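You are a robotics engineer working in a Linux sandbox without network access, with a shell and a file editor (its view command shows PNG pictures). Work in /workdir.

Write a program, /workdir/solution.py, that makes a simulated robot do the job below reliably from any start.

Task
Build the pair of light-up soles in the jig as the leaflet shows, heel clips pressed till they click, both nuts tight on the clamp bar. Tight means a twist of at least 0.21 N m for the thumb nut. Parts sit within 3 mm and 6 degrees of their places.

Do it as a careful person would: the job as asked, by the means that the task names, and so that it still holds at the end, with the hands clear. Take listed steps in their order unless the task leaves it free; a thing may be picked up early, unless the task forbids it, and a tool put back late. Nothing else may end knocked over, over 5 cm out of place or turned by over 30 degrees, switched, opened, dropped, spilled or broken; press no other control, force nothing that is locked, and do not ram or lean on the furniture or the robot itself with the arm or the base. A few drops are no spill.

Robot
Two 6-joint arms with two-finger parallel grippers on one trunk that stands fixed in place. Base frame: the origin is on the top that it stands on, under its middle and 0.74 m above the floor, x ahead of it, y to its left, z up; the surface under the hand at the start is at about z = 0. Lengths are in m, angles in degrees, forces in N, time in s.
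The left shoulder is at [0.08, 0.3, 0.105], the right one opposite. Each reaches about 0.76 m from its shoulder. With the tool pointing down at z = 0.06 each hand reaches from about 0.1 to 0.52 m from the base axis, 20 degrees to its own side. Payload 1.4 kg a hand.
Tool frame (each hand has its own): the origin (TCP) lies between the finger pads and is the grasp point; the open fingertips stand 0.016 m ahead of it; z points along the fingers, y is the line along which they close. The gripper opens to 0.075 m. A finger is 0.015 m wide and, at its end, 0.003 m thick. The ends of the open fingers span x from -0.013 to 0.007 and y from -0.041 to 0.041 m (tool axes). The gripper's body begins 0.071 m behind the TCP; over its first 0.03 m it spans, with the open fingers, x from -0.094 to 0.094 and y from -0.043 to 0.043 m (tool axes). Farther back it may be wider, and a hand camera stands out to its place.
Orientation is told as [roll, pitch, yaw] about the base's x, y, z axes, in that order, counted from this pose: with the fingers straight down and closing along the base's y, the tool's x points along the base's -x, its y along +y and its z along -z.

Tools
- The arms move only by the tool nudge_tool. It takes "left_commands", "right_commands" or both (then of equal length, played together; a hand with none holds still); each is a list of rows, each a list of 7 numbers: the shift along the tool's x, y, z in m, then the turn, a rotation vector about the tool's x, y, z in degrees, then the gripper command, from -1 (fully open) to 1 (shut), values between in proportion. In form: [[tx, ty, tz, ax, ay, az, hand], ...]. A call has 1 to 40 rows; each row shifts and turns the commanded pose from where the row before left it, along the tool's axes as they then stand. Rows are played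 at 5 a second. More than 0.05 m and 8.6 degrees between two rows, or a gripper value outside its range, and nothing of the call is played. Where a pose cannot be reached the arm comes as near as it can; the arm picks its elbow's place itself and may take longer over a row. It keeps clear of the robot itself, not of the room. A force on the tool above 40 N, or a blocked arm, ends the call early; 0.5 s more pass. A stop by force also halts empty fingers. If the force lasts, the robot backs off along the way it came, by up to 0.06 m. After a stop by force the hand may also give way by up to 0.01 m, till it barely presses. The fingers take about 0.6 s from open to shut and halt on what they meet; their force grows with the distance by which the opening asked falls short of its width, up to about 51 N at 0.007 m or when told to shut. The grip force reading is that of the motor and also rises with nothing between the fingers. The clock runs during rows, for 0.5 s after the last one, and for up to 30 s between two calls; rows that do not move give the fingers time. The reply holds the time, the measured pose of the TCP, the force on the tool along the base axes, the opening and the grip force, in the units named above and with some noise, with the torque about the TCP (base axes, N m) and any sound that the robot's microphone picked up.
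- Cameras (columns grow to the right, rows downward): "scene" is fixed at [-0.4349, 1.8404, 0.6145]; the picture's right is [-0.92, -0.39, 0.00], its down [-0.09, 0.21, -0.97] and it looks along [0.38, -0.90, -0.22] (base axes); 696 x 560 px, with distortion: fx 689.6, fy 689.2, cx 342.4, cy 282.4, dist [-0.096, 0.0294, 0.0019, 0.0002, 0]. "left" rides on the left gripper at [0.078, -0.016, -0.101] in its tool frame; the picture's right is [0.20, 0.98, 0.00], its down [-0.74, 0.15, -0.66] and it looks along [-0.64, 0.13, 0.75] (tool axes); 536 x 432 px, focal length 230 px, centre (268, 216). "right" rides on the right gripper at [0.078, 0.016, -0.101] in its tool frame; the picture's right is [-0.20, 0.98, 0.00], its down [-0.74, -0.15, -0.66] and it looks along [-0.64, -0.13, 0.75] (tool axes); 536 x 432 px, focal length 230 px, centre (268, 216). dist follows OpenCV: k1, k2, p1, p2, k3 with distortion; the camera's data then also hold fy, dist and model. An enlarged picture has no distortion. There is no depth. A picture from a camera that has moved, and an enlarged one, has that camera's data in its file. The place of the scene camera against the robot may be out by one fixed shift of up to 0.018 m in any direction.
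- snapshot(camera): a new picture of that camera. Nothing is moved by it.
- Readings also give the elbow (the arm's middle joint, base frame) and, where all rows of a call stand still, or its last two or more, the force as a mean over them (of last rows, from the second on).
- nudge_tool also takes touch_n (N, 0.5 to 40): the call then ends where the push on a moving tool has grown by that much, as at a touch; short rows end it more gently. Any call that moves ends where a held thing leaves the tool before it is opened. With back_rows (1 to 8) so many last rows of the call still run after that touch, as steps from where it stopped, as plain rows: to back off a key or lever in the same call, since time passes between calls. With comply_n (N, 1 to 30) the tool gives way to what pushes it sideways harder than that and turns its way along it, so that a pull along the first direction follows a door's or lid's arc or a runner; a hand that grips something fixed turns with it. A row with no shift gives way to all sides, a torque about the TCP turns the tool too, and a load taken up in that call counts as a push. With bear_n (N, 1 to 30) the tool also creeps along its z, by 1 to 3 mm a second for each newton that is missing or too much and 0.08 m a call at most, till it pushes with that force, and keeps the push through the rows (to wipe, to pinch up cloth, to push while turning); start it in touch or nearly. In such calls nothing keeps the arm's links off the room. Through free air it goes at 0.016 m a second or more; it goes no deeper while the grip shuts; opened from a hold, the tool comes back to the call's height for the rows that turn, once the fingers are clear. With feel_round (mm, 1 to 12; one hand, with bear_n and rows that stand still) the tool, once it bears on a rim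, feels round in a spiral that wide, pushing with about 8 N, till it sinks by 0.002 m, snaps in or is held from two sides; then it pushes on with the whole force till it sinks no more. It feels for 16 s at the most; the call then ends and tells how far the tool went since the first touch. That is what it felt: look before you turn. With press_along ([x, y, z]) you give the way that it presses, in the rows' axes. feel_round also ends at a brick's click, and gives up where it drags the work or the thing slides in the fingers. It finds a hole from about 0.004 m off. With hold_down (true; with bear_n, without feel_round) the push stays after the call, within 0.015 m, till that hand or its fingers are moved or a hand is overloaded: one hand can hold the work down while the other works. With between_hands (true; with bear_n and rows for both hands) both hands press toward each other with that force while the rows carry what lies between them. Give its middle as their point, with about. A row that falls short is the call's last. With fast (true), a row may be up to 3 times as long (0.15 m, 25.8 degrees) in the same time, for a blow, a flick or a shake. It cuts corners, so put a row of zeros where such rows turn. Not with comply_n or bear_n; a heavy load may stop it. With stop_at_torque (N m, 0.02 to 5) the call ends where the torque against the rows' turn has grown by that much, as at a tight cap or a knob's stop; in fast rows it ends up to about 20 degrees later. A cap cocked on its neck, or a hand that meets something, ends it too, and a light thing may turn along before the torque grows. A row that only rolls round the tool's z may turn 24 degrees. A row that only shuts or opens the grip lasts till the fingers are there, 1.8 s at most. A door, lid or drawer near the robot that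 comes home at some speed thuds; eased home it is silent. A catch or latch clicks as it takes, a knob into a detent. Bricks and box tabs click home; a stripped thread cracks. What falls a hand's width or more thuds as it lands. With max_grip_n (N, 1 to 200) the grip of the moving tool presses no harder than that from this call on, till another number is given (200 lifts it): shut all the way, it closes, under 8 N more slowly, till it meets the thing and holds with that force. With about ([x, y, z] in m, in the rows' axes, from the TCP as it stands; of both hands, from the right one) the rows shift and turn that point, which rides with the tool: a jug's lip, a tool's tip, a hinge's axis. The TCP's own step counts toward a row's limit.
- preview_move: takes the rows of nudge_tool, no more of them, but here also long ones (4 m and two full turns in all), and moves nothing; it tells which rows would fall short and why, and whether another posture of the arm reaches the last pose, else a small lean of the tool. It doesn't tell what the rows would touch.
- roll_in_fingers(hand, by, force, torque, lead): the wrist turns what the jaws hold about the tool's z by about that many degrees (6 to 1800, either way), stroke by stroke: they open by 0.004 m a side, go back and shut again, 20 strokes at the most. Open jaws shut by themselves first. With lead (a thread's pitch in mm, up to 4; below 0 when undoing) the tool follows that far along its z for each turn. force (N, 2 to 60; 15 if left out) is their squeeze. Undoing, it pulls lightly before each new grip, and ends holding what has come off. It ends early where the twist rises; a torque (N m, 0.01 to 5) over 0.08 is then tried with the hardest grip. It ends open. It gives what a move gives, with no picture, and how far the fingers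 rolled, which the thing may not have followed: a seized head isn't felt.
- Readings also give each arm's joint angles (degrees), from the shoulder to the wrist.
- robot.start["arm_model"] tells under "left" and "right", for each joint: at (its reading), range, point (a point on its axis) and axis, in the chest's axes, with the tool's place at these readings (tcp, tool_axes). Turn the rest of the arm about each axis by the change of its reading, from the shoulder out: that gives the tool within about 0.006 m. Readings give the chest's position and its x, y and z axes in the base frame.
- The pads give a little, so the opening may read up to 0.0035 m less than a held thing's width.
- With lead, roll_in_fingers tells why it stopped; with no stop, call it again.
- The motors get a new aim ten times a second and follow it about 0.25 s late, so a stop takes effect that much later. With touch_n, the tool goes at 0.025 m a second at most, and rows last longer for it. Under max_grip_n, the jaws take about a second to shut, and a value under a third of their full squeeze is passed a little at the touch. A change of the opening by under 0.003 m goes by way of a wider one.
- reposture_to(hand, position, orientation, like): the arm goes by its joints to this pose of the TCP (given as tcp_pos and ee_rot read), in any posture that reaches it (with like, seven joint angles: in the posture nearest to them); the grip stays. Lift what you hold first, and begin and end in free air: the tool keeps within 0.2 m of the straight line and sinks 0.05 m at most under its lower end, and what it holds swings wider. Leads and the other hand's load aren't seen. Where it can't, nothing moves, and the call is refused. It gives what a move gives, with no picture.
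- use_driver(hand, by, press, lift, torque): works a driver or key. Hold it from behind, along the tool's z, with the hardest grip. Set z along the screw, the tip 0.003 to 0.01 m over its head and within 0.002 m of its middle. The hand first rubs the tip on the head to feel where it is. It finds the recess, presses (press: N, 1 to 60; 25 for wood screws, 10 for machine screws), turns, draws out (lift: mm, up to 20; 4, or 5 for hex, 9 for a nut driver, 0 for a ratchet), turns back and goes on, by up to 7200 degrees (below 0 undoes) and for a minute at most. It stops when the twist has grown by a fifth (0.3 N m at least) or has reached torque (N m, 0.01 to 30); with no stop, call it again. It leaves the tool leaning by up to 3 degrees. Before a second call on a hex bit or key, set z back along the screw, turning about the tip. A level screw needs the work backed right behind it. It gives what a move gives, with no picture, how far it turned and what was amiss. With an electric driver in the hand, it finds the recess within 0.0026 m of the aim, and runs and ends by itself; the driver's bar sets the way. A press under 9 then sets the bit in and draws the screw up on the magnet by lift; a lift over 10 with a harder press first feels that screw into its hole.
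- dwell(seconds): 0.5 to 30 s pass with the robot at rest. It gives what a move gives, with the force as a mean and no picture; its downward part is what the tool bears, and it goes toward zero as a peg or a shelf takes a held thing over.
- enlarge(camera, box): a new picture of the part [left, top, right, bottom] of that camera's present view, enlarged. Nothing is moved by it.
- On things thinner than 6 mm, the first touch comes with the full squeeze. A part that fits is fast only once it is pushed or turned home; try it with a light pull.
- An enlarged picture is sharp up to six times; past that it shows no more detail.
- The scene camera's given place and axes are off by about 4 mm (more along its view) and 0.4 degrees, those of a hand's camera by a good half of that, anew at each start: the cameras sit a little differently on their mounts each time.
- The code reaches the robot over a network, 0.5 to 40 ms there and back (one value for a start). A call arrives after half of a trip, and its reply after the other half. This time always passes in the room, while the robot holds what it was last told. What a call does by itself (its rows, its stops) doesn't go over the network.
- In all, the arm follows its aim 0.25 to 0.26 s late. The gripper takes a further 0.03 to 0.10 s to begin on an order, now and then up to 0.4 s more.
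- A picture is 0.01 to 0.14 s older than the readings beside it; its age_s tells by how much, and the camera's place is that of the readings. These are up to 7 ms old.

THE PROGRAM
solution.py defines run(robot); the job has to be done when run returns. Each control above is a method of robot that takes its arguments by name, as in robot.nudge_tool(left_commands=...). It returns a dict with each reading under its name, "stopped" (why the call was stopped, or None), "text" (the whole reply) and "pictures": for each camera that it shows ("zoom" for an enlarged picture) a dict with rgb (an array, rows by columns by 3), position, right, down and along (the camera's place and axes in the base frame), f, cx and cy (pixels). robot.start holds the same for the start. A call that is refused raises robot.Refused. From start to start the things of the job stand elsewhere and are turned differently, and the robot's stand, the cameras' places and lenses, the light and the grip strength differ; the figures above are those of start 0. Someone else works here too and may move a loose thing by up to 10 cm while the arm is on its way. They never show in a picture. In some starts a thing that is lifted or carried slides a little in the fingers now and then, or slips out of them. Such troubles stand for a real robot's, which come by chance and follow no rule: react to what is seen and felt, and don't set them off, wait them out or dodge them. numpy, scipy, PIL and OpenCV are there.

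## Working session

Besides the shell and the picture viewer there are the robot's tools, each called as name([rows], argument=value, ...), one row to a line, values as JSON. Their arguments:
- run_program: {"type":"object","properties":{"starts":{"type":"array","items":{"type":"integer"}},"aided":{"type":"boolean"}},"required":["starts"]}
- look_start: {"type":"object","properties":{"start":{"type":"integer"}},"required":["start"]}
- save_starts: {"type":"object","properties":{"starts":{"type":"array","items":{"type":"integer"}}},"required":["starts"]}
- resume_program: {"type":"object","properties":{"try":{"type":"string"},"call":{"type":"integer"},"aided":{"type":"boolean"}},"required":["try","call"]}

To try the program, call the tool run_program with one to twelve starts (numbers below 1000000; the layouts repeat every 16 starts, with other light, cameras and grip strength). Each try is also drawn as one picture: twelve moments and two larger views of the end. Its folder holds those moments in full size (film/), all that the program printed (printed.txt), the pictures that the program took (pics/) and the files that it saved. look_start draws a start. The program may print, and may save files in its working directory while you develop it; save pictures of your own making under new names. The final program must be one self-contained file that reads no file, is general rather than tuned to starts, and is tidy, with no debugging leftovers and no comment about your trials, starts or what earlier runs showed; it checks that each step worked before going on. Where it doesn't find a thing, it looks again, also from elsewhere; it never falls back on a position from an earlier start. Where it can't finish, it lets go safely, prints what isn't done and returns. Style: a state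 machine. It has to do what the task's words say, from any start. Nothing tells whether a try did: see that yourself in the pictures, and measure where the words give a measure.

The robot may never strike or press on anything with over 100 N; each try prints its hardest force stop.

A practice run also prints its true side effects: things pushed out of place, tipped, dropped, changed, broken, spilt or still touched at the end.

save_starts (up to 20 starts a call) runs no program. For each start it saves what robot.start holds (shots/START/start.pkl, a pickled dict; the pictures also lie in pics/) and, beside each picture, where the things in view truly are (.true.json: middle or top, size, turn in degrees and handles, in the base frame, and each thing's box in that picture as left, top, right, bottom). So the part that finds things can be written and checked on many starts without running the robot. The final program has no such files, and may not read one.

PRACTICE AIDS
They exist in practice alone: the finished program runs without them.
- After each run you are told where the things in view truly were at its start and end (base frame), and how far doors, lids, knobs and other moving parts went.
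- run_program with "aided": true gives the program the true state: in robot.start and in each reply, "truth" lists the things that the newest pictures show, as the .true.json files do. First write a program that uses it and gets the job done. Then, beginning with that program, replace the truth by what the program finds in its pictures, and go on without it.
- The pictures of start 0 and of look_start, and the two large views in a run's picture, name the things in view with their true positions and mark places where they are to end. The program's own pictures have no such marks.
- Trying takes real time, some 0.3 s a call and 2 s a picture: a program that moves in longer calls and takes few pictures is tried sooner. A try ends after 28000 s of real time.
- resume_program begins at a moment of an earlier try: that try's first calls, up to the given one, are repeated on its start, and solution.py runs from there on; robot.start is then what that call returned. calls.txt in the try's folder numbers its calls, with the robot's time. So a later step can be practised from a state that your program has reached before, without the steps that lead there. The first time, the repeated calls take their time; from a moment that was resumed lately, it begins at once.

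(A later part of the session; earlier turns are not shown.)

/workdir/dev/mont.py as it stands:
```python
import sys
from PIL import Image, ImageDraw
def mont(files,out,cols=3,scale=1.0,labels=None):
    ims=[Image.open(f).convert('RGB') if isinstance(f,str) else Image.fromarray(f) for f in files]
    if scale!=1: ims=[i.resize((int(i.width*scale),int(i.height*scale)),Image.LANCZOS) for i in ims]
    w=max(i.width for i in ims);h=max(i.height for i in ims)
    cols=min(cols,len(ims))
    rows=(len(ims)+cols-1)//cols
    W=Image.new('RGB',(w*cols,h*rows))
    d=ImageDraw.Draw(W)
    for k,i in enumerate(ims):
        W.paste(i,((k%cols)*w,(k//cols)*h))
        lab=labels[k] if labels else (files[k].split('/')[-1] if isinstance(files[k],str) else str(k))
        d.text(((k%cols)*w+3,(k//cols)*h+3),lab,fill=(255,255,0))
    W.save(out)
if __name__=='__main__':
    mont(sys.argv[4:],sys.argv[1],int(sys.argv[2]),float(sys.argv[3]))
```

```bash
cd /workdir; sed -n 315,342p src/i_job.py; cat src/b_vision.py
```

```text
            for thing in found:
                hand.calibration.forget(thing)
            found = [thing for thing in found if thing.serves_for(name, side)
                     and self.bench.supports(thing) and not self.is_phantom(thing)
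                     and all(other.distance(thing.frame[:3, 3]) > apart for other in kin)]
            if found:
                best = max(found, key=lambda thing: thing.merit + 0.05 * thing.lies_level)
                if self.lost:
                    self.bench.things.remove(self.lost)
                    if best.distance(self.lost.frame[:3, 3]) < 10 * MM:
                        best.failures = self.lost.failures
                self.bench.add(best)
                self.lost = None
                return "choose"
        self.misses.clear()
        self.tries[self.step] += MOST_TRIES // 3
        raise Trouble(f"the {name} is nowhere to be seen")

    def hover(self, frame):
        """Brings the open hand of the present move over one of its poses."""
        hand = self.move.hand
        self.use(hand)
        hand.opening = self.move.gap
        self.go(hand, hand.within_reach(frame @ flat_pose(0, 0, 45 * MM)))

    def approach(self):
        """Goes over the part and measures where it lies now."""
        hand, thing, grasp = self.move.hand, self.move.thing, self.move.grasp


# -------------------------------------------------------------------------------------- shapes

TOP, FOOT, LIGHT_PAINT, DARK_PAINT, SHINY = range(5)
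COLOURS = ("bench", "slate", "lilac", "white", "green", "black", "orange", "blue", "pink", "red",
           "gold", "brass")


class Solid:
    """Height maps of the top and the underside of a body, for testing lines of sight."""
    CELL = 0.5

    def __init__(self, layers):
        points = np.vstack([loop for loop, _, _ in layers])
        self.low = np.r_[points.min(0) - 1, min(layer[1] for layer in layers)]
        self.high = np.r_[points.max(0) + 1, max(layer[2] for layer in layers)]
        size = np.ceil((self.high - self.low)[:2] / self.CELL).astype(int) + 1
        self.bottom = np.full(size[::-1], 1.0, np.float32)
        self.top = np.zeros(size[::-1], np.float32)
        for loop, bottom, top in layers:
            corners = [np.round((loop - self.low[:2]) / self.CELL * 16).astype(np.int32)]
            cv2.fillPoly(self.bottom, corners, float(bottom), shift=4)
            cv2.fillPoly(self.top, corners, float(top), shift=4)
        empty = cv2.dilate((self.top <= self.bottom).astype(np.uint8), np.ones((3, 3))) > 0
        self.top = cv2.erode(self.top, np.ones((3, 3)))
        self.top[empty] = -1

    def contains(self, points):
        cell = np.round((points[..., :2] - self.low[:2]) / self.CELL).astype(int)
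        col = np.clip(cell[..., 0], 0, self.top.shape[1] - 1)
        row = np.clip(cell[..., 1], 0, self.top.shape[0] - 1)
        return (points[..., 2] > self.bottom[row, col]) & (points[..., 2] < self.top[row, col])

    def hides(self, points, eye):
        ray = eye - points
        ray[np.abs(ray) < 1e-6] = 1e-6
        first, second = (self.low - points) / ray, (self.high - points) / ray
        enter = np.maximum(np.minimum(first, second).max(1), 0.5 / np.linalg.norm(ray, axis=1))
        leave = np.minimum(np.maximum(first, second).min(1), 1)
        hit = enter < leave
        along = enter[hit, None] + (leave - enter)[hit, None] * np.linspace(0.01, 0.99, 28)
        hit[hit] = self.contains(points[hit, None] + along[..., None] * ray[hit, None]).any(1)
        return hit


class Shape:
    """A body as a camera sees it: points along its edges. It is described in millimetres.

    Each row of `edges` holds a point, the tangent, the direction into the face of known colour,
    the kind of edge, the colour and the length of edge that the point stands for. `period` is
    the turn after which the body looks the same again, and `spins` are its multiples.
    """
    tipped, lie = False, np.eye(4)

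    def __init__(self, colour, outline, height, spacing=2.0, period=2 * np.pi):
        self.colour, self.outline, self.spacing, self.period = colour, outline, spacing, period
        self.height, self.radius = height * MM, np.linalg.norm(outline, axis=1).max() * MM
        self.edges = np.zeros((0, 12))
        self.walls, self.solids, self.layers = [], [], []
        self.slices = np.array([np.c_[outline, np.full(len(outline), z)]
                                for z in np.linspace(0, height, 14)])
        self.spins, self.roughness = np.arange(0, 359 * DEG, period), 0.2 * MM

    def edge(self, loop, z, kind=TOP, closed=True):
        """Adds a level edge; its face lies to the left of the way in which it runs."""
        ends = np.vstack([loop, loop[:1]]) if closed else np.asarray(loop)
        length = np.r_[0, np.cumsum(np.linalg.norm(np.diff(ends, axis=0), axis=1))]
        count = max(3, int(round(length[-1] / self.spacing)))
        at = (np.arange(count) + 0.5) * length[-1] / count

        def point(offset):
            return np.c_[np.interp(at + offset, length, ends[:, 0]),
                         np.interp(at + offset, length, ends[:, 1])]

        tangent = np.c_[unit(point(0.3) - point(-0.3)), np.zeros(count)]
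        inward = np.tile(UP, (count, 1)) if kind == FOOT else np.cross(UP, tangent)
        tags = [kind, COLOURS.index(self.colour), length[-1] / count]
        rows = np.c_[point(0), np.full(count, z), tangent, inward, np.tile(tags, (count, 1))]
        self.edges = np.vstack([self.edges, rows])

    def line(self, start, end, inward):
        """Adds a straight edge in any direction."""
        count = max(2, int(np.linalg.norm(end - start) / self.spacing))
        tags = [*unit(end - start), *inward, TOP, COLOURS.index(self.colour), self.spacing]
        self.edges = np.vstack([self.edges, [[*(start + share * (end - start)), *tags]
                                             for share in np.linspace(0.15, 0.8, count)]])

    def wall(self, loop, bottom, top):
        """Adds an upright wall, whose outline depends on where it is seen from."""
        self.walls.append((loop, bottom, top, COLOURS.index(self.colour)))

    def block(self, loop, bottom, top):
        self.edge(loop, top)
        self.edge(loop, bottom, FOOT)
        self.wall(loop, bottom, top)

    def solid(self, *layers):
        """Adds matter from layers (loop, underside, top), later ones drawn over earlier ones."""
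        self.layers += layers
        self.solids.append(Solid(layers))

    def hides(self, points, eye):
        hidden = np.zeros(len(points), bool)
        for solid in self.solids:
            hidden |= solid.hides(points, eye)
        return hidden

    def edges_seen_from(self, eye):
        """The edges whose level face is toward the eye, or else whose wall is."""
        edges, sight = self.edges.copy(), unit(eye - self.edges[:, :3])
        inward, up = np.cross(UP, edges[:, 3:6]), np.where(edges[:, 9] == FOOT, -1, 1)
        level = up * sight[:, 2] > 0
        under, beside = level & (up < 0), ~level & (np.sum(inward * sight, 1) < -0.12)
        edges[under, 6:9], edges[under, 9] = inward[under], TOP
        edges[beside, 6:9], edges[beside, 9] = -up[beside, None] * UP, FOOT
        rows = [edges[level | beside]]
        for loop, bottom, top, colour in self.walls:
            along = unit(np.roll(loop, -1, 0) - loop)
            front = np.sum(np.c_[along[:, 1], -along[:, 0]] * (eye[:2] - loop), 1) > 0
            for i in np.flatnonzero(front != np.roll(front, 1)):
                before = along[i - 1]
                is_convex = before[0] * along[i, 1] - before[1] * along[i, 0] > 0
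                if is_convex:
                    inward = along[i] if front[i] else -before
                    inward = unit(inward + 0.5 * np.array([-along[i, 1], along[i, 0]]))
                    count = max(2, int((top - bottom) / self.spacing))
                    heights = bottom + (top - bottom) * np.linspace(0.15, 0.85, count)
                    rows.append([[*loop[i], z, *UP, *inward, 0, FOOT, colour, self.spacing]
                                 for z in heights])
        return np.vstack(rows)


class Tipped(Shape):
    """A body that has fallen over: turned by `yaw` and then by `fall` about its new y.

    Turned back by `least_turn`, it falls the rest of the way by itself. Angles are in degrees.
    """
    tipped = True

    def __init__(self, upright, yaw, fall, least_turn, period=360):
        rotation = turn([0, fall * DEG, 0]) @ turn([0, 0, yaw * DEG])
        points = upright.edges[:, :3] @ rotation.T
        low, high = points.min(0), points.max(0)
        self.lie = pose(rotation, -np.r_[(low + high)[:2] / 2, low[2]])
        outline = cv2.convexHull(apply(self.lie, upright.edges[:, :3])[:, :2].astype(np.float32))
        super().__init__(upright.colour, outline[:, 0], (high - low)[2], period=period * DEG)
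        self.upright, self.yaw, self.fall, self.least_turn = upright, yaw, fall, least_turn
        self.edges, self.slices = carried(self.lie, upright.edges), apply(self.lie, upright.slices)
        self.layers, self.roughness = [(self.outline, 0, (high - low)[2])], upright.roughness

    def hides(self, points, eye):
        return self.upright.hides(apply(inverse(self.lie), points), apply(inverse(self.lie), eye))

    def edges_seen_from(self, eye):
        return carried(self.lie, self.upright.edges_seen_from(apply(inverse(self.lie), eye)))


def carried(frame, edges, scale=1.0):
    """The edges of a body that is put at a pose."""
    return np.c_[apply(frame, edges[:, :3] * scale), edges[:, 3:6] @ frame[:3, :3].T,
                 edges[:, 6:9] @ frame[:3, :3].T, edges[:, 9:]]


# -------------------------------------------------------------------------------------- vision

BENCH_CHROMA = np.array([-0.38, 0.08])


def ramp(values, low, high):
    return np.clip((values - low) / (high - low), 0, 1)


def chroma(rgb):
    logs = np.log(np.maximum(rgb, 0) + 6.0)
    return logs[..., 0] - logs[..., 1], logs[..., 2] - logs[..., 1]


def bench_colour(rgb):
    """The colour of the bench top in a picture; None if too little of it shows."""
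    pixels = cv2.blur(rgb, (3, 3))[::3, ::3].reshape(-1, 3).astype(np.float32)
    tints = np.stack(chroma(pixels), 1)
    centre = BENCH_CHROMA
    for radius in (0.16, 0.12, 0.09, 0.07):
        near = np.linalg.norm(tints - centre, axis=1) < radius
        if near.sum() < 400:
            return None
        centre = np.median(tints[near], 0)
    return np.median(pixels[near], 0)


def likeness(colour, rgb, bench):
    """How much pixels look like the named colour (0 to 1), given the colour of the bench."""
    cast = (np.array(chroma(bench)) - BENCH_CHROMA).tolist()
    red, blue = chroma(rgb)
    red, blue = red - cast[0], blue - cast[1]
    light = rgb[..., 1] / float(bench[1])
    grey = (ramp(red, -0.27, -0.19) * ramp(red, 0.16, 0.08)
            * ramp(blue, 0.30, 0.22) * ramp(blue, -0.25, -0.12))
    if colour == "bench":
        return (ramp(red, -0.2, -0.28) * ramp(red, -0.75, -0.6)
                * ramp(blue, -0.12, -0.03) * ramp(blue, 0.3, 0.2))
    if colour == "slate":
        return grey * ramp(light, 1.3, 1.0)
    if colour == "white":
        return grey * ramp(light, 0.45, 0.8)
    if colour == "black":
        bluest = 0.125 + 0.1 * ramp(light, 0.3, 0.15)
        return (ramp(light, 0.72, 0.54) * ramp(blue - red - bluest, 0.04, -0.04)
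                * ramp(red, 0.3, 0.15))
    if colour == "lilac":
        return ramp(blue, 0.16, 0.3) * ramp(red, -0.25, -0.1)
    if colour == "green":
        return ramp(blue, -0.08, -0.2) * ramp(red, -0.3, -0.45)
    if colour == "blue":
        return ramp(blue, 0.2, 0.32) * ramp(red, -0.25, -0.42)
    if colour == "pink":
        return (ramp(red, 0.04, 0.13) * ramp(red, 0.75, 0.6)
                * ramp(blue, -0.08, 0.02) * ramp(blue - red, 0.2, 0.1))
    if colour == "red":
        return ramp(red, 0.4, 0.6) * ramp(blue, -0.45, -0.3)
    if colour == "orange":
        return ramp(blue, -0.3, -0.5) * ramp(red, 0.33, 0.43)
    brass = ramp(blue, -0.25, -0.5)
    return brass if colour == "brass" else brass * ramp(red, 0.48, 0.38) * ramp(red, -0.45, -0.3)


class Picture:
    """A camera's picture; `free` marks the pixels that the gripper does not cover."""

    def __init__(self, shot, bench):
        self.rgb = shot["rgb"]
        self.focal = shot["f"]
        self.centre = np.array([shot["cx"], shot["cy"]]) - 0.5
        self.size = np.array(self.rgb.shape[1::-1])
        self.bench = bench
        self.free = np.ones(self.rgb.shape[:2], np.uint8)

    def mask(self, colour):
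        smooth = cv2.GaussianBlur(self.rgb.astype(np.float32), (0, 0), 0.6)
        return likeness(colour, smooth, self.bench) > 0.5

    def bare(self):
        return self.mask("bench")

    def project(self, points):
        return self.focal * points[..., :2] / np.maximum(points[..., 2:], 1e-3) + self.centre

    def rays(self, pixels):
        flat = (np.asarray(pixels, float) - self.centre) / self.focal
        return np.concatenate([flat, np.ones_like(flat[..., :1])], -1)

    def shows(self, pixels, margin=2):
        inside = ((pixels > margin) & (pixels < self.size - 1 - margin)).all(-1)
        cell = np.clip(pixels.round(), 0, self.size - 1).astype(int)
        return inside & (self.free[cell[..., 1], cell[..., 0]] > 0)

    def sample(self, pixels):
        return cv2.remap(self.rgb.astype(np.float32), pixels.astype(np.float32), None,
                         cv2.INTER_LINEAR, borderMode=cv2.BORDER_REPLICATE)

    def cover(self, points, margin):
        hull = cv2.convexHull(self.project(points).round().clip(-9000, 9000).astype(np.int32))
        cv2.fillConvexPoly(self.free, hull, 0)
        cv2.polylines(self.free, [hull], True, 0, max(1, int(2 * margin * self.focal)))

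    def match_edges(self, edges, reach):
        """Looks across each edge for the step in colour that belongs to it.

        Gives the pixel that was found, the direction of the search and the strength of the find.
        """
        pixel = self.project(edges[:, :3])
        along = unit(self.project(edges[:, :3] + 1e-4 * edges[:, 3:6]) - pixel)
        across = np.c_[along[:, 1], -along[:, 0]]
        inward = self.project(edges[:, :3] + 1e-4 * edges[:, 6:9]) - pixel
        across *= -np.sign(np.sum(across * inward, 1) + 1e-12)[:, None]
        limit = np.clip(reach * self.focal / edges[:, 2], 1.6, 28)
        span = int(np.ceil(limit.max())) + 3
        offsets = np.arange(-span, span + 0.1, 0.5)
        line = pixel[:, None] + offsets[None, :, None] * across[:, None]
        rgb = sum(self.sample(line + side * along[:, None]) for side in (-1.2, 0, 1.2)) / 3
        inner, outer = rgb[:, :-6], rgb[:, 6:]
        slope = rgb[:, 4:-2] - rgb[:, 2:-4]
        steep = np.linalg.norm(slope, axis=2)
        darker = ramp((inner - outer).sum(2) / (inner.sum(2) + 30), 0.0, 0.05)
        score = np.zeros_like(steep)
        for colour in np.unique(edges[:, 10]).astype(int):
            rows = edges[:, 10] == colour
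            like = likeness(COLOURS[colour], rgb[rows], self.bench)
            top = (edges[rows, 9] == TOP)[:, None]
            alike = like[:, 6:] * (1 - top * (0.5 + 0.5 * darker[rows]))
            score[rows] = 0.25 + 0.75 * like[:, :-6] * (1 - alike)
        light, dark = edges[:, 9] == LIGHT_PAINT, edges[:, 9] == DARK_PAINT
        score[light] = darker[light]
        score[dark] = ramp((outer - inner).sum(2) / (outer.sum(2) + 30), 0.0, 0.05)[dark]
        score[edges[:, 9] == SHINY] = 1
        grain = 5 + 0.06 * np.minimum(inner.mean(2), outer.mean(2))
        score *= steep ** 2 / (steep ** 2 + grain ** 2)
        peak = (steep >= np.roll(steep, 1, 1)) & (steep > np.roll(steep, -1, 1))
        offsets = offsets[3:-3]
        score *= peak & (np.abs(offsets) <= limit[:, None])
        score[:, [0, -1]] = 0
        best = np.argmax(score * np.exp(-0.7 * (offsets / limit[:, None]) ** 2), 1)
        best = best.clip(1, len(offsets) - 2)
        rows = np.arange(len(edges))
        before, at, after = (steep[rows, best + k] for k in (-1, 0, 1))
        fine = np.clip(0.25 * (before - after) / np.minimum(before - 2 * at + after, -1e-6),
                       -0.25, 0.25)
        found = pixel + (offsets[best] + fine)[:, None] * across
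        return found, across, score[rows, best] * self.shows(found)


def visible_edges(bodies, others):
    """The edge points of bodies (shape, pose in the camera) that nothing hides, in the camera."""
    edges = np.vstack([carried(frame, shape.edges_seen_from(inverse(frame)[:3, 3] / MM), MM)
                       for shape, frame in bodies])
    edges = edges[(edges[:, 2] > 0.02) & (np.abs(edges[:, :2]).max(1) < 1.3 * edges[:, 2])]
    for shape, frame in list(bodies) + list(others):
        back = inverse(frame)
        edges = edges[~shape.hides(apply(back, edges[:, :3]) / MM, back[:3, 3] / MM)]
    return edges


class Fit:
    """The outcome of `fit_edges`.

    `frame` is where the pivot is seen from the camera; `step` is its shift and turn, in its own
    frame, and `spread` their covariance. `support` is the share of the edges in view that was
    found where it belongs, and `in_colour` the share that also has the body's colour beside it.
    """

    def __init__(self, pivot, step, spread, support, in_colour):
        self.frame = pivot @ moved(np.eye(4), step)
        self.step, self.spread, self.support, self.in_colour = step, spread, support, in_colour


def fit_edges(pictures, bodies, pivot, doubt, reach, others=(), start=None):
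    """Moves bodies, as one, till their edges lie on those in pictures taken from one place.

    `doubt` holds the six standard deviations of their pose in the frame `pivot`, `reach` is how
    far off their edges may be at first, and `others` are bodies that may hide them.
    """
    prior = np.diag(1 / np.square(doubt))
    step = np.zeros(6) if start is None else np.array(start, float)
    to_pivot, weight = inverse(pivot), prior
    pictures = sorted(pictures, key=lambda picture: -picture.focal)
    reaches = [reach]
    while reaches[-1] > 1.2 * MM:
        reaches.append(reaches[-1] * 0.62)
    for reach in reaches + [1.0 * MM]:
        change = pivot @ moved(np.eye(4), step) @ to_pivot
        edges = visible_edges([(shape, change @ frame) for shape, frame in bodies], others)
        matches = []
        for picture in pictures:
            mine = picture.shows(picture.project(edges[:, :3]), 4)
            if mine.any():
                found, across, strength = picture.match_edges(edges[mine], reach)
                matches.append(np.c_[
                    apply(to_pivot @ inverse(change), edges[mine, :3]), picture.rays(found)[:, :2],
                    across, strength, edges[mine, 11], np.full(mine.sum(), picture.focal)])
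            edges = edges[~mine]
        if not matches:
            return Fit(pivot, step, np.linalg.inv(prior), 0.0, 0.0)
        matches = np.vstack(matches)
        local, ray, across = matches[:, :3], matches[:, 3:5], matches[:, 5:7]
        strength, length, focal = matches[:, 7:].T
        for _ in range(4):
            turned = local @ turn(step[3:]).T
            point = apply(pivot, turned + step[:3])
            flat = point[:, :2] / point[:, 2:]
            miss = np.sum((ray - flat) * across, 1) * point[:, 2]
            normal = np.c_[across, -np.sum(across * flat, 1)] @ pivot[:3, :3]
            slopes = np.c_[normal, np.cross(turned, normal)]
            noise = np.hypot(bodies[0][0].roughness, 0.3 * point[:, 2] / focal)
            scale = np.maximum(1.5 * noise, 0.4 * reach)
            trust = ramp(strength, 0.08, 0.5) / (1 + (miss / scale) ** 2) ** 2
            weights = trust * length / 8 / np.maximum(noise, 0.25 * reach) ** 2
            weight = prior + slopes.T @ (slopes * weights[:, None])
            step = step + np.linalg.solve(weight, slopes.T @ (weights * miss) - prior @ step)
    shares = length * (np.abs(miss) < 2.5 * noise) / length.sum()
    return Fit(pivot, step, np.linalg.inv(weight),
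               shares[strength > 0.15].sum(), shares[strength > 0.3].sum())


def fit_with_care(pictures, bodies, pivot, doubt, reach, shifts):
    """As `fit_edges`, but a poor fit is tried again from some shifted poses."""
    best = fit_edges(pictures, bodies, pivot, doubt, reach)
    for x, y in shifts:
        if best.support > 0.92:
            break
        fit = fit_edges(pictures, bodies, pivot, doubt, 2 * MM, start=[x * MM, y * MM, 0, 0, 0, 0])
        best = fit if fit.support > best.support + 0.02 else best
    return best


def blobs(picture, colour):
    """The patches of a colour: for each its pixels and the share of bench around it."""
    mask = (picture.mask(colour) & picture.free).astype(np.uint8)
    if colour in ("black", "white", "slate"):
        mask = cv2.morphologyEx(mask, cv2.MORPH_OPEN, np.ones((3, 3)))
    _, labels, stats, _ = cv2.connectedComponentsWithStats(
        cv2.morphologyEx(mask, cv2.MORPH_CLOSE, np.ones((3, 3))))
    for label, (left, top, width, height, area) in enumerate(stats[1:], 1):
        if area >= 12:
            corner = np.maximum([left - 6, top - 6], 0)
            box = np.s_[corner[1]:top + height + 6, corner[0]:left + width + 6]
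            pixels = np.argwhere(labels[box] == label)[:, ::-1].astype(np.int32)
            hull = cv2.fillConvexPoly(np.zeros_like(mask[box]), cv2.convexHull(pixels), 1)
            ring = cv2.dilate(hull, np.ones((11, 11))) > cv2.dilate(hull, np.ones((5, 5)))
            ring &= picture.free[box] > 0
            yield pixels + corner, picture.bare[box][ring].mean() if ring.any() else 0.0


def on_plane(picture, camera, pixels, height):
    """Where the lines of sight through pixels meet a level plane."""
    rays = picture.rays(pixels) @ camera[:3, :3].T
    return camera[:3, 3] + rays * ((height - camera[2, 3]) / np.minimum(rays[..., 2:], -1e-3))


def plan_view(picture, camera, centre, height, cells, cell):
    """A level plane as seen from above: its colours, which cells show, and where they are."""
    steps = (np.arange(2 * cells + 1) - cells) * cell
    grid = np.stack([*np.meshgrid(centre[0] + steps, centre[1] + steps),
                     np.full((len(steps), len(steps)), height)], -1)
    points = apply(inverse(camera), grid)
    pixels = picture.project(points).clip(-9000, 9000)
    return picture.sample(pixels), picture.shows(pixels, 0) & (points[..., 2] > 0.01), grid


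def match_outline(picture, camera, shape, centre, base, leeway, yaws):
    """Slides and turns a shape's silhouette over the picture near a point of a level plane.

    Gives for each yaw the best match as (score up to 1, pose).
    """
    cell = np.clip(shape.radius / 30, 1 * MM, 4 * MM)
    top, eye = base + shape.height, camera[:3, 3] - [*centre[:2], base]
    half = int((shape.radius + np.linalg.norm(eye[:2]) * shape.height / eye[2]) / cell) + 5
    rgb, shown, grid = plan_view(picture, camera, centre, top, half + int(leeway / cell), cell)
    like = (likeness(shape.colour, rgb, picture.bench) * shown).astype(np.float32)
    if shape.tipped and shape.colour == "black":
        like = np.maximum(like, ramp(rgb[..., 1] / float(picture.bench[1]), 0.6, 0.5) * shown)
    inside = (like - likeness("bench", rgb, picture.bench) * (1 - like) * shown).astype(np.float32)
    results = []
    for yaw in yaws:
        loops = shape.slices * MM @ turn([0, 0, yaw]).T
        loops += (eye - loops) * (shape.height - loops[..., 2:]) / (eye[2] - loops[..., 2:])
        template = np.zeros((2 * half + 1, 2 * half + 1), np.uint8)
        for corners in ((loops[..., :2] / cell + half) * 16).round().astype(np.int32):
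            cv2.fillPoly(template, [corners], 1, shift=4)
        ring = cv2.dilate(template, np.ones((9, 9))) - template
        scores = (cv2.matchTemplate(inside, template.astype(np.float32), cv2.TM_CCORR)
                  - cv2.matchTemplate(like, ring.astype(np.float32), cv2.TM_CCORR))
        _, score, _, (col, row) = cv2.minMaxLoc(scores / template.sum())
        results.append((score, flat_pose(*grid[row + half, col + half, :2], base, yaw)))
    return results
```

```bash
cd /workdir; cat dev/jobrun.py; cat dev/base.py; tail -30 runs/040_start121/log.txt | cut -c1-250; ls runs/040_start121 | head -40
```

```text
from devrun import *
import traceback
def wrapf(obj,name,after):
    f=getattr(obj,name)
    def g(*a,**k):
        r=f(*a,**k);after(r,*a,**k);return r
    setattr(obj,name,g)
JOB=[None];VERB=[1]
def extra(r): return (r['stopped'] or '')+' '.join(l for l in r['text'].split('\n') if not l.startswith(('left_','right_','time_s','chest','left joints','right joints')))[:260]
def relof(h):
    j=JOB[0];m=j.move
    if m is not None and h.load is not None and m.final: return 'rel '+str(show(inverse(m.base.frame@m.seat)@h.frame@h.hold))
    return 'at '+str(show(h.frame))
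def p_play(r,h,aims,rest=0,**o):
    e=extra(r)
    if o or e: log(f'   [{h.robot.n}] {h.name[0]} {o}',relof(h),'F',h.force,'T',h.twist,'gap',mm(h.gap),e)
wrapf(Hand,'play',p_play)
wrapf(Hand,'settle',lambda r,h,f,*a,**k: VERB[0] and log(f'   [{h.robot.n}] settled',d6(difference(f,h.frame))))
FITS=[];LAST=[None]
def p_fit(r,pics,bodies,pivot,doubt,reach,others=(),start=None):
    FITS.append(r);r.change=r.frame@inverse(pivot);LAST[0]=r.all=(pics,bodies,others,r)
wrapf(base,'fit_edges',p_fit)
def pic(tag):
    pics,bodies,others,r=LAST[0]
    ims=[draw(p,[(s,r.change@f) for s,f in bodies],others,scale=1.5) for p in pics]
    savepic(f'v{JOB[0].robot.n:04d}_{tag}',np.hstack([cv2.resize(i,(804,648)) for i in ims]))
def p_g(tag):
    def f(r,j,view,*a,**k):
        if FITS:
            b=max(FITS,key=lambda x:x.support)
            if VERB[0]: log(f'   [{j.robot.n}] {tag} n={len(FITS)} sup {b.support:.2f} seen 0 step',d6(b.step),(relof(view.hand) if tag=='jig' and view.hand.load else ''))
            LAST[0]=b.all
            if b.support<.75 or VERB[0]>1: pic(tag)
        FITS.clear()
    return f
def p_gauge(r,j,view,things,doubt,*a,**k):
    thing=things[0];b=r[0];LAST[0]=b.all;log(f'   [{j.robot.n}] gauge {thing.name} z{doubt[2]} sup {b.support:.2f} seen {b.in_colour*100:.0f} step',d6(b.step))
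    if b.support<.75 and j.state!='inspect' or VERB[0]>1: pic(thing.name.split()[-1]+str(doubt[2]))
    FITS.clear()
wrapf(Job,'gauge',p_gauge)
_g=Job.gauge
def _gauge(j,view,things,doubt,reach,*a):
    if j.state=='check' and things[0] is j.move.thing: _g(j,view,things,[2,2,4,4,4,3],reach)
    return _g(j,view,things,doubt,reach,*a)
Job.gauge=_gauge
def p_on(r,j,view,thing):
    log('   ONPLACE',None if r is None else show(inverse(j.place)@r))
    ims=[draw(p,[] if r is None else [(thing.shape,inverse(view.camera)@r)],[],scale=1.5) for p in view.pictures[-1:]]
    savepic(f'v{j.robot.n:04d}_on',np.hstack([cv2.resize(i,(536,432)) for i in ims]))
wrapf(Job,'find_on_place',p_on)
wrapf(Job,'take_aim',lambda r,j:log('        ->',relof(j.main)))
for n,t in(('gauge_load','load'),('spot','spot')):
    if hasattr(Job,n): wrapf(Job,n,p_g(t))
wrapf(Job,'look',lambda *a,**k:FITS.clear())
def p_print(*a): print(*a);log('!!',*a)
base.print=p_print
def drive(robot,ck=None,until=lambda j:False):
    if ck: robot,job=restore(robot,ck if ck[0]=='/' else '/workdir/runs/'+ck)
    else: robot=Counting(robot);job=Job(robot)
    JOB[0]=job
    while job.state and not until(job):
        m=job.move
        log(f'== {job.state} {job.step} [{robot.n}] t={robot.t:.0f}',(f'{m.thing.form} {m.hand.name} {"final" if m.final else show(m.goal)[[0,1,5]]} thing {show(m.thing.frame)} grasp {show(m.grasp.frame)} gap {mm(m.gap)}' if job.state=='approach' else ''))
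        try:
            job.state=job.advance()
            if job.state=='recover' and LAST[0]: pic('trouble')
        except Exception as e:
            log(traceback.format_exc());print('CRASH',job.state,job.step,repr(e))
            break
        if job.state: save(robot,job,f'{robot.n}_{job.state}')
    log('END',job.state,job.step,f't={robot.t:.0f} cpu={time.process_time():.0f}')
    return job

def offline(run,ck,**k):
    """replays a run's trace from a checkpoint, in tmp/off"""
    os.makedirs('/workdir/tmp/off',exist_ok=True);os.chdir('/workdir/tmp/off');os.system('rm -f *')
    try: return drive(Replay(run,int(ck.split('_')[0])),f'{run}/ck_{ck}.pkl',**k)
    except EndOfTrace as e: print('end of trace',e);return JOB[0]

base.log=log;base.show=show;base.savepic=savepic
import sys,pickle,os
sys.path.insert(0,'/workdir/dev')
for _f in sorted(os.listdir('/workdir/src')):
    if _f.endswith('.py') and _f[0] in os.environ.get('PARTS','abcdefghij'): exec(compile(open('/workdir/src/'+_f).read(),'/workdir/src/'+_f,'exec'))
from mont import mont
from kin import Arm as KArm, cam_pose, pose_of, IDX
np.set_printoptions(precision=3,suppress=True,linewidth=170)
def loadlog(r): return pickle.load(open(f'/workdir/runs/{r}/log.pkl','rb'))
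def draw(pic,bodies,others=(),scale=2,reach=1e-3,match=True):
    im=pic.rgb.astype('f4');im[pic.free==0]*=0.6;im[pic.free==0,2]+=40
    im=cv2.resize(im.clip(0,255).astype('u1'),None,fx=scale,fy=scale,interpolation=cv2.INTER_CUBIC)
    e=visible_edges(bodies,others);p=pic.project(e[:,:3]);ok=pic.shows(p,4);e=e[ok];p=p[ok]
    if len(e)==0: return im
    f,a,s=pic.match_edges(e,reach)
    for q,ss in zip(p,s):
        c=tuple(int(round(v*16)) for v in (q+.5)*scale-.5)
        cv2.circle(im,c,14,(0,255,0) if ss>.15 else (255,0,0),-1,cv2.LINE_AA,4)
    return im
   [213] gauge outsole z2 sup 0.40 seen 29 step [0.41 0.69 0.36 1.8  2.   0.57]
   [213] gauge outsole z2 sup 0.33 seen 21 step [ 0.95 -0.74  0.11  0.59 -0.71  0.56]
   [213] gauge outsole z2 sup 0.30 seen 27 step [-1.07 -1.13  0.9   2.56 -2.79 -1.09]
   ONPLACE None
Traceback (most recent call last):
  File "/workdir/dev/jobrun.py", line 65, in drive
    job.state=job.advance()
              ~~~~~~~~~~~^^
  File "/workdir/src/i_job.py", line 59, in advance
    return getattr(self, self.state)()
           ~~~~~~~~~~~~~~~~~~~~~~~~~^^
  File "/workdir/src/i_job.py", line 626, in inspect
    frame = self.find_on_place(view, thing)
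  File "/workdir/dev/jobrun.py", line 6, in g
    r=f(*a,**k);after(r,*a,**k);return r
                ~~~~~^^^^^^^^^^
  File "/workdir/dev/jobrun.py", line 48, in p_on
    ims=[draw(p,[] if r is None else [(thing.shape,inverse(view.camera)@r)],[],scale=1.5) for p in view.pictures[-1:]]
         ~~~~^^^^^^^^^^^^^^^^^^^^^^^^^^^^^^^^^^^^^^^^^^^^^^^^^^^^^^^^^^^^^^^^^^^^^^^^^^^^
  File "/workdir/dev/base.py", line 12, in draw
    e=visible_edges(bodies,others);p=pic.project(e[:,:3]);ok=pic.shows(p,4);e=e[ok];p=p[ok]
  File "/workdir/src/b_vision.py", line 316, in visible_edges
    edges = np.vstack([carried(frame, shape.edges_seen_from(inverse(frame)[:3, 3] / MM), MM)
ValueError: need at least one array to concatenate

END inspect ('outsole', 1) t=284 cpu=121
calls.txt
ck_110_choose.pkl
ck_158_approach.pkl
ck_161_grip.pkl
ck_167_ferry.pkl
ck_173_approach.pkl
ck_173_choose.pkl
ck_176_grip.pkl
ck_182_fit.pkl
ck_188_insert.pkl
ck_194_recover.pkl
ck_196_choose.pkl
ck_196_inspect.pkl
ck_199_check.pkl
ck_201_tamp.pkl
ck_206_check.pkl
ck_208_recover.pkl
ck_210_choose.pkl
ck_210_inspect.pkl
film
film.png
log.txt
pics
printed.txt
solution.py
trace.pkl
v0194_trouble.png
v0199_on.png
v0201_outsole0.4.png
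v0208_outsole0.4.png
v0208_outsole4.png
v0208_trouble.png
```

View /workdir/runs/040_start121/film.png

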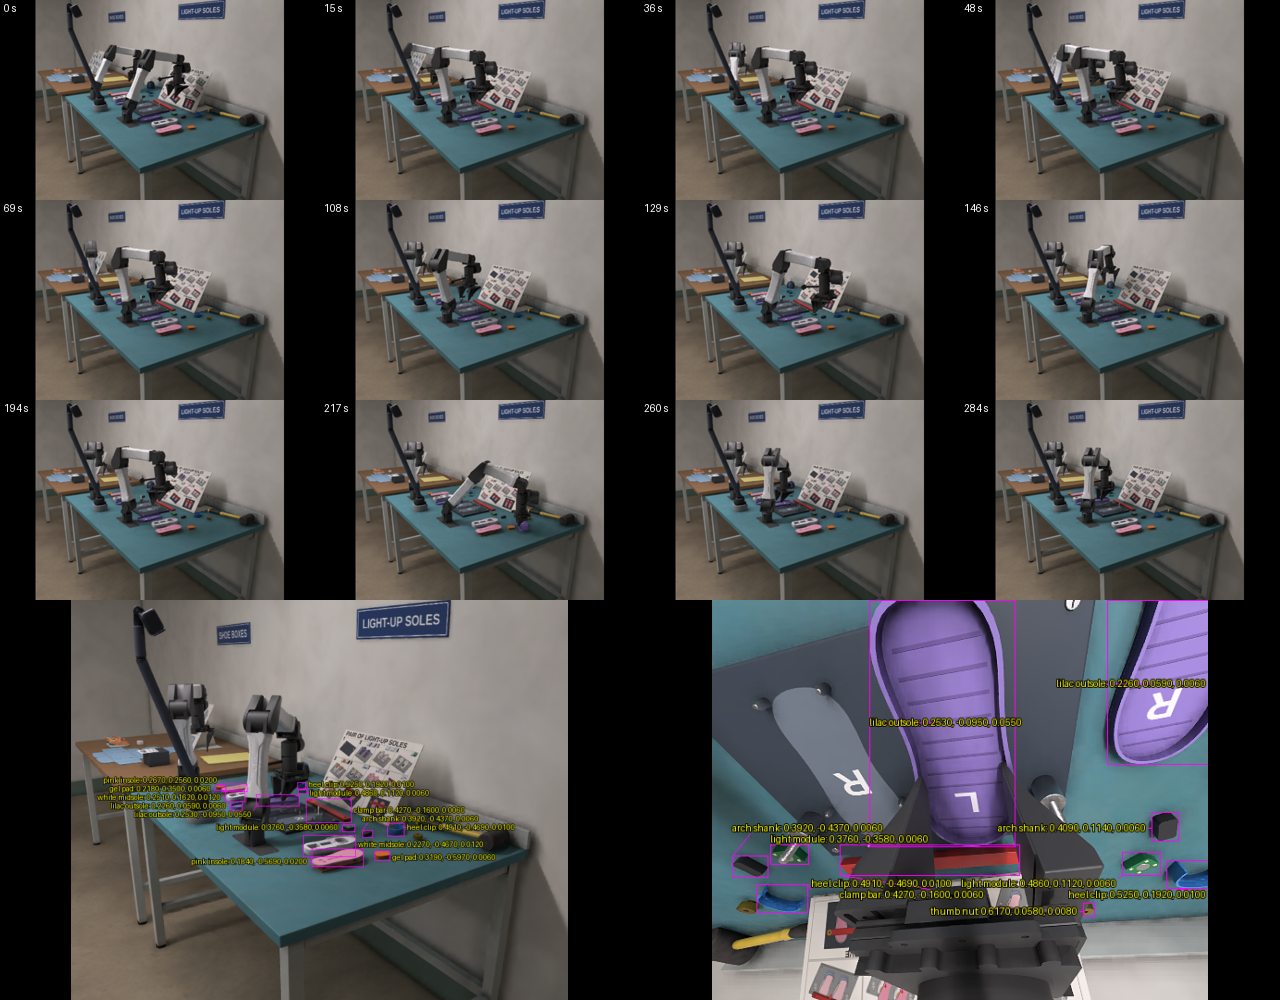

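```bash
cd /workdir; grep -n -A32 'INJ' runs/040_start121/log.txt | cut -c1-220; grep 'approach' runs/040_start121/log.txt | cut -c1-250; cat src/e_hand.py
```

```text
33:   INJ ('outsole', 1) rel [-3.96  2.53 16.65  0.04 -0.14  0.03]
34-   [194] r {'max_grip_n': 200} at [255.39 -96.57  42.11  -0.73  -0.26  -0.08] F [-0.4 -0.4  0.2] T 0.02 gap 0.0 
35-!! insert: injected drop ('outsole', 1)
36-== recover ('outsole', 1) [194] t=257 
37-== choose ('outsole', 1) [196] t=262 
38-== inspect ('outsole', 1) [196] t=262 
39-   [199] gauge jig z1.5 sup 0.99 seen 99 step [ 0.66 -0.86  0.22  0.07 -0.04 -0.17]
40-   [199] gauge outsole z2 sup 0.82 seen 77 step [ 0.44  2.13 -0.5   8.34 -0.    0.96]
41-   [199] gauge outsole z2 sup 0.57 seen 52 step [-0.65  2.63 -4.9  -0.09  2.01  1.22]
42-   [199] gauge outsole z2 sup 0.74 seen 60 step [-0.07  0.44 -6.85  4.24 -1.28  1.5 ]
43-   [199] gauge outsole z2 sup 0.65 seen 61 step [-0.4   2.86 -3.4   7.11 -0.04  0.51]
44-   [199] gauge outsole z2 sup 0.72 seen 69 step [-0.75  3.44 -3.16  3.84 -1.87  1.01]
45-   [199] gauge outsole z2 sup 0.76 seen 73 step [-2.32  3.59 -0.98  5.41  4.58  0.7 ]
46-   ONPLACE [ 0.44  2.13 -0.5   8.34 -0.    0.96]
47-== check ('outsole', 1) [199] t=263 
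48-   [201] gauge jig z1.5 sup 1.00 seen 99 step [-0.01  0.02 -0.09 -0.01 -0.01 -0.01]
49-   [201] gauge outsole z4 sup 0.81 seen 77 step [ 0.26  2.14 -0.42  8.36 -0.03  0.99]
50-   [201] gauge outsole z0.4 sup 0.56 seen 49 step [ 0.62  0.56 -0.72  0.09  0.08  0.93]
51-== tamp ('outsole', 1) [201] t=263 
52-   [203] r {'heed': 0} at [279.36 -99.49  29.58   0.04  -0.29  -0.6 ] F [-0.9 -0.8  0.5] T 0.0 gap 3.9 
53-   [203] settled [ 0.51  0.3   0.37  0.02 -0.27 -0.15]
54-   [204] r {'bear_n': 5} at [278.79 -99.57  21.18   0.14  -0.29  -0.6 ] F [0.6 0.3 3.1] T 0.0 gap 3.9 
55-   [205] r {'bear_n': 5} at [278.45 -99.24  20.97   0.64  -0.57  -0.51] F [-0.4 -0.4  5.5] T -0.02 gap 4.0 
56-== check ('outsole', 1) [206] t=276 
57-   [208] gauge jig z1.5 sup 0.96 seen 92 step [-0.95  0.38  0.15 -0.08  0.05  0.17]
58-   [208] gauge outsole z4 sup 0.31 seen 21 step [ 0.47 -0.96 -3.84  1.61 -1.71 -0.07]
59-   [208] gauge outsole z0.4 sup 0.34 seen 24 step [-1.79  0.61  0.1   0.   -0.05 -0.26]
60-!! check: the outsole does not sit in its place
61-== recover ('outsole', 1) [208] t=276 
62-== choose ('outsole', 1) [210] t=283 
63-== inspect ('outsole', 1) [210] t=283 
64-   [213] gauge jig z1.5 sup 0.92 seen 89 step [ 0.06  0.51 -0.04  0.07  0.    0.  ]
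65-   [213] gauge outsole z2 sup 0.35 seen 25 step [ 3.65 -0.84 -0.81 -1.7  -0.02 -0.19]
== approach ('outsole', 1) [158] t=164 1 right [ 380. -620.   60.] thing [ 199.73 -337.97    0.      0.      0.    178.42] grasp [-18.    29.22   5.5    0.     0.   180.  ] gap 20.6
== approach ('outsole', 1) [173] t=222 1 right final thing [ 381.42 -616.88    0.      0.      0.     60.4 ] grasp [-18.     1.06   3.     0.     0.     0.  ] gap 70.9


ONE_STEP = np.repeat([8 * MM, 4 * DEG], 3)
# Slices of a finger (mm): the way from its tip, how far it spreads along x, and its thickness.
FINGER = np.array([(0, 6, 3), (14, 19, 5.5), (27, 30, 7.6), (68, 70, 26), (80, 80, 30)])
BOB = np.array([0, -0.5, -1.2, 1.4, 0, 0]) * DEG


class Trouble(Exception):
    """A step did not work out; the state machine decides how to go on."""


def finger_sections(gap):
    """Corners of the slices of both fingers, from the tips back, in the grip frame."""
    return [np.array([[(x, side * (gap / MM / 2 + y), z) for x in (-5.8, far) for y in (-1, thick)]
                      for z, far, thick in FINGER]) * MM for side in (1, -1)]


@functools.lru_cache(maxsize=200)
def hand_points(gap):
    """Points spread over the outside of a hand and its camera, in the grip frame."""
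    points, shares = [], np.linspace(0, 1, 8)[:, None, None]
    for slices in finger_sections(gap + 3 * MM):
        for low, high in zip(slices, slices[1:]):
            for corners in np.linspace(low, high, 3, endpoint=False):
                points += list(corners[:2] + shares * (corners[2:] - corners[:2]))
    body = [(x, y, 87) for x in np.linspace(-10, 98, 8) for y in np.linspace(-65, 65, 9)]
    body += [(x, y, z) for x in (-10, 98) for y in np.linspace(-65, 65, 7) for z in (120, 160)]
    camera = [(x, y, z) for x, z in ((-80, 103), (-97, 103), (-111, 121))
              for y in np.linspace(-42, 42, 6)]
    return np.vstack(points + [np.array(body + camera) * MM])


def told_pose(shot):
    axes = np.transpose([shot["right"], shot["down"], shot["along"]])
    return pose(nearest_rotation(axes), shot["position"])


class View:
    """Pictures that a hand took from one place."""

    def __init__(self, hand, joints):
        self.hand, self.joints, self.pictures = hand, joints, []

    @property
    def frame(self):
        return self.hand.calibration.true_frame(self.joints)

    @property
    def camera(self):
        return self.frame @ self.hand.mount


class Hand:
    """One arm with its gripper and camera. Poses given to it and by it are true ones."""

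    def __init__(self, robot, name):
        self.robot, self.name, self.side = robot, name, 1 if name == "left" else -1
        self.linkage = Linkage(robot.start, name)
        self.calibration = Calibration(self.linkage)
        self.opening, self.bench_colour = WIDE_OPEN, np.array([80.0, 120.0, 130.0])
        self.load = self.hold = None
        self.sounds = ""
        self.read(robot.start)
        self.aim = self.reading
        self.told_mount = inverse(self.reading) @ told_pose(robot.start["pictures"][name])
        self.mount = self.told_mount

    def read(self, reply):
        angles = Rotation.from_euler("xyz", reply[self.name + "_ee_rot"], degrees=True)
        self.reading = pose(angles.as_matrix() @ TOOL_DOWN, reply[self.name + "_tcp_pos"]) @ GRIP
        self.joints = self.linkage.joints_at(self.reading)
        self.gap = reply[self.name + "_finger_gap"]
        self.force = np.array(reply[self.name + "_ft_force"])
        self.twist = reply[self.name + "_torque"][2]
        self.sounds += reply.get("heard") or ""
        return reply

    @property
    def frame(self):
        return self.calibration.true_frame(self.joints)

    @property
    def facing(self):
        """The yaw of the hand when its wrist is not rolled."""
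        return self.joints[0] * self.linkage.senses[0]

    @property
    def heard_click(self):
        return "snap" in self.sounds or "click" in self.sounds

    @property
    def foot(self):
        return apply(self.calibration.anchor, self.linkage.foot)

    def reading_for(self, frame):
        return self.linkage.chain(self.calibration.joints_for(frame))[0]

    def rows_to(self, aims):
        """The rows of a call that leads through some motor poses."""
        rows, grip = [], np.clip(1 - 2 * self.opening / WIDE_OPEN, -1, 1)
        for before, aim in zip([self.aim] + aims, aims):
            step = GRIP @ inverse(before) @ aim @ inverse(GRIP)
            rows.append([float(value) for value in (*step[:3, 3], *turn_vector(step) / DEG, grip)])
        return {self.name + "_commands": rows}

    def play(self, aims, rest=0, heed=0.25, **options):
        """Sends the hand through motor poses in one call and gives the reply.

        The share `heed` of the hand's lag is put down to sag, and made up for in later moves.
        """
        reply = self.read(self.robot.nudge_tool(**self.rows_to(aims + aims[-1:] * rest), **options))
        self.aim = aims[-1]
        yielded = reply["stopped"] or "bear_n" in options
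        if yielded or "out of reach" in reply["text"]:
            self.aim = self.reading
        elif not options:
            self.heed_lag(heed)
        if self.load and "left the tool" in (reply["stopped"] or ""):
            raise Trouble(f"the {self.load.name} has slipped from the {self.name} hand")
        return reply

    def heed_lag(self, share):
        self.aim = moved(self.aim, share * difference(self.aim, self.reading))

    def follow(self, path, pace, rest):
        """Plays a dense path of motor poses, easing in and out, at `pace` metres a row."""
        steps = np.array([difference(a, b) for a, b in zip(path, path[1:])])
        lengths = np.maximum(np.linalg.norm(steps[:, :3], axis=1) / pace,
                             np.linalg.norm(steps[:, 3:], axis=1) / min(7 * DEG, pace * 4))
        marks = np.r_[0, np.cumsum(lengths + 1e-9)]
        count = int(marks[-1] * 1.2) + 2
        speeds = np.minimum(np.minimum(np.arange(count), np.arange(count)[::-1]) + 0.7, 2.5)
        speeds = np.ones(count) if count < 14 else speeds
        aims = []
        for mark in np.cumsum(speeds) / speeds.sum() * marks[-1]:
            i = min(np.searchsorted(marks, mark) - 1, len(steps) - 1)
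            aims.append(moved(path[i], steps[i] * (mark - marks[i]) / (marks[i + 1] - marks[i])))
        for first in range(0, count, 36):
            reply = self.play(aims[first:first + 36], rest if first + 36 >= count else 0)
            if reply["stopped"]:
                raise Trouble(f"the {self.name} arm was stopped: {reply['stopped']}")
        if not self.is_near(path[-1]) and np.linalg.norm(self.force) < 8:
            miss = difference(self.reading, path[-1]).clip(-2 * ONE_STEP, 2 * ONE_STEP)
            self.play([moved(self.aim, miss / 2), moved(self.aim, miss)], rest=2)
        if not self.is_near(path[-1]):
            raise Trouble(f"the {self.name} arm did not get to its goal")

    def is_near(self, aim):
        miss = difference(aim, self.reading)
        return np.linalg.norm(miss[:3]) < 15 * MM and np.linalg.norm(miss[3:]) < 7 * DEG

    def travel(self, *frames, pace=30 * MM, rest=2):
        """Goes through poses by even turns of the joints."""
        joints, path = self.linkage.joints_at(self.aim), [self.aim]
        for frame in frames:
            goal = self.calibration.joints_for(frame)
            count = int(np.abs(goal - joints).max() / (4 * DEG)) + 1
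            path += [self.linkage.chain(joints + (goal - joints) * (i + 1) / count)[0]
                     for i in range(count)]
            joints = goal
        self.follow(path, pace, rest)

    def slide(self, *frames, pace=12 * MM, rest=1):
        """Goes through poses on straight lines."""
        self.follow([self.aim] + [self.reading_for(frame) for frame in frames], pace, rest)

    def settle(self, frame, level, height, angle=0.5 * DEG, tries=6):
        """Edges the hand to a pose, asking less with each try.

        Each step is a small bob, so that the joints always stop on the same side of their friction.
        """
        for leeway in 1 + np.arange(tries) / 5:
            miss = difference(self.frame, frame)
            errors = np.linalg.norm(miss[:2]), abs(miss[2]), np.linalg.norm(miss[3:])
            if np.all(errors < leeway * np.array([level, height, angle])):
                self.heed_lag(0.4)
                return
            aim = moved(self.aim, 0.8 * miss.clip(-ONE_STEP, ONE_STEP))
            joints = self.linkage.joints_at(aim)
            bob = [self.linkage.chain(joints + share * BOB)[0] for share in (1, 1, 0.5)]
            self.play(bob + [aim], rest=1, heed=0)

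    def press(self, force):
        """Lets the hand creep along its fingers till it bears on something."""
        for _ in range(4):
            reply = self.play([self.aim] * 4, bear_n=force)
            if reply["stopped"]:
                raise Trouble(f"the {self.name} arm was stopped: {reply['stopped']}")
            if self.force @ self.reading[:3, 2] > 0.5 * force:
                return

    def wiggle(self, radius, sway, force):
        """Bears on something and circles once, so that a part on a rim finds its way in."""
        steps = [[radius * np.cos(angle), radius * np.sin(angle), 0, 0, 0, sway * np.sin(2 * angle)]
                 for angle in np.pi + np.arange(9) * np.pi / 4]
        self.play([moved(self.aim, step) for step in steps] + [self.aim], bear_n=force)

    def roll_to(self, yaw, centre, step, **options):
        """Rolls about an upright axis, `step` a row. Tells whether the call was stopped."""
        sweep = wrap(yaw - self.facing) - wrap(yaw_of(self.frame) - self.facing)
        shares = np.linspace(1, 0, int(abs(sweep) / step) + 2)[1:37]
        aims = [self.reading_for(flat_pose(*centre, yaw - share * sweep)) for share in shares]
        return bool(self.play(aims, **options)["stopped"])

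    def release(self, gap):
        """Takes the weight off the load and lets go of it."""
        self.play([self.aim @ flat_pose(0, 0, 2 * MM)])
        self.open(gap)
        self.load = None

    def open(self, gap):
        self.opening = min(gap, WIDE_OPEN)
        self.play([self.aim] * 2)

    def shut(self, force=200):
        self.opening = 0.0
        self.play([self.aim] * 2, max_grip_n=force)

    def picture(self, shot):
        picture = Picture(shot, self.bench_colour)
        to_camera = inverse(self.mount)
        for slices in finger_sections(self.gap):
            for low, high in zip(slices, slices[1:]):
                picture.cover(apply(to_camera, np.vstack([low, high])), 0.006)
        body = [(x, y, z) for x in (-14, 100) for y in (-75, 75) for z in (75, 120)]
        picture.cover(apply(to_camera, np.array(body) * MM), 0.01)
        return picture

    def view(self):
        shot = self.robot.snapshot(camera=self.name)["pictures"][self.name]
        colour = bench_colour(shot["rgb"])
        if colour is not None:
            self.bench_colour = colour
        view = View(self, self.linkage.joints_at(told_pose(shot) @ inverse(self.told_mount)))
        view.pictures.append(self.picture(shot))
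        return view

    def enlarge(self, view, points):
        """Adds an enlarged picture of some points to a view that was just taken."""
        wide = view.pictures[0]
        pixels = wide.project(apply(inverse(view.camera), points)).clip(0, wide.size)
        size = wide.size * np.clip(((np.ptp(pixels, axis=0) + 24) / wide.size).max(), 0.2, 1)
        corner = np.clip((pixels.min(0) + pixels.max(0) - size) / 2, 0, wide.size - size)
        box = [int(value) for value in (*corner, *(corner + size))]
        view.pictures.append(
            self.picture(self.robot.enlarge(camera=self.name, box=box)["pictures"]["zoom"]))

    def find_mount(self, views):
        """Learns where the camera truly sits from where it sees the open fingers."""
        pivot, steps = inverse(self.told_mount), []
        for view in views:
            picture = copy.copy(view.pictures[0])
            picture.free = np.ones_like(picture.free)
            fit = fit_edges([picture], [(SHAPES["fingers", 0], pivot)], pivot,
                            [3 * MM] * 3 + [0.15 * DEG] * 3, 5 * MM)
            steps.append(np.r_[fit.support, fit.step])
        best = sorted(steps, key=lambda step: -step[0])[:max(3, len(steps) // 3)]
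        self.mount = inverse(pivot @ moved(np.eye(4), np.median(best, 0)[1:]))

    def polar(self, swing, reach, height, lean=0.0):
        """A pose given from the arm's foot; `swing` counts outward, away from the other arm."""
        return (flat_pose(*self.foot, self.side * swing)
                @ pose(turn([0, -lean, 0]), (reach, 0, height)))

    def clears_itself(self, frame):
        """Whether the hand can come down to a pose without meeting its own arm."""
        if np.linalg.norm((frame @ [0, 0, 0.13, 1])[:2] - self.foot[:2]) > 0.19:
            return True
        outside = shifted(frame, unit((frame[:3, 3] - self.foot) * [1, 1, 0]) * 0.1)
        way = [outside, frame @ flat_pose(0, 0, 45 * MM), frame @ flat_pose(-3 * MM, 0), frame]
        rows = self.rows_to([self.reading_for(station) for station in way])
        return "robot's body" not in self.robot.preview_move(**rows)["text"]

    def within_reach(self, frame):
        """The pose, leant and rolled back as little as the joints' limits ask for."""
        outward = unit((frame[:3, 3] - self.foot) * [1, 1, 0])
        roll = self.linkage.solve(frame)[0][5] * self.linkage.senses[5]
        excess = roll - np.clip(roll, -100 * DEG, 100 * DEG)
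        for rolled in (frame, frame @ flat_pose(0, 0, 0, -excess)):
            leant = np.array([moved(rolled, np.r_[0, 0, 0, np.cross(outward, UP) * lean])
                              for lean in sorted(np.arange(-20, 50, 2) * DEG, key=abs)])
            reached = self.calibration.room(leant) > 1.5 * DEG
            if reached.any():
                return leant[reached.argmax()]
        raise Trouble(f"the {self.name} arm cannot reach {frame[:3, 3].round(2)}")

    def outline(self):
        """Points on the hand and on what it holds, in the grip frame."""
        points = hand_points(round(max(self.gap, self.opening), 3))
        if self.load is None:
            return points
        edges = self.load.shape.edges[::4, :3] * MM
        return np.vstack([points, apply(self.hold, edges), apply(self.hold, edges * [1, 1, 0])])

    def raised(self, frame, height):
        """The pose drawn back along the fingers till hand and load are at a height."""
        for _ in range(2):
            rise = max(0.0, height - apply(frame, self.outline())[:, 2].min())
            frame = self.within_reach(shifted(frame, frame[:3, 2] * rise / frame[2, 2]))
        return frame

    def drawn_in(self, frame):
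        """The pose brought toward the arm's foot, if it is far out."""
        outward = (frame[:3, 3] - self.foot) * [1, 1, 0]
        excess = max(0, np.linalg.norm(outward) - 0.3)
        return self.within_reach(shifted(frame, -excess * unit(outward)))

    def swept(self, frames):
        """Points that hand and load pass on the way through some poses."""
        anchor, outline, path = self.calibration.anchor, self.outline(), []
        joints = [self.linkage.solve(inverse(anchor) @ frame)[0] for frame in frames]
        for start, end in zip(joints, joints[1:]):
            path += list(np.linspace(start, end, int(np.abs(end - start).max() / (2 * DEG)) + 2))
        return np.vstack([apply(anchor @ self.linkage.chain(angles)[0], outline)
                          for angles in path])
```

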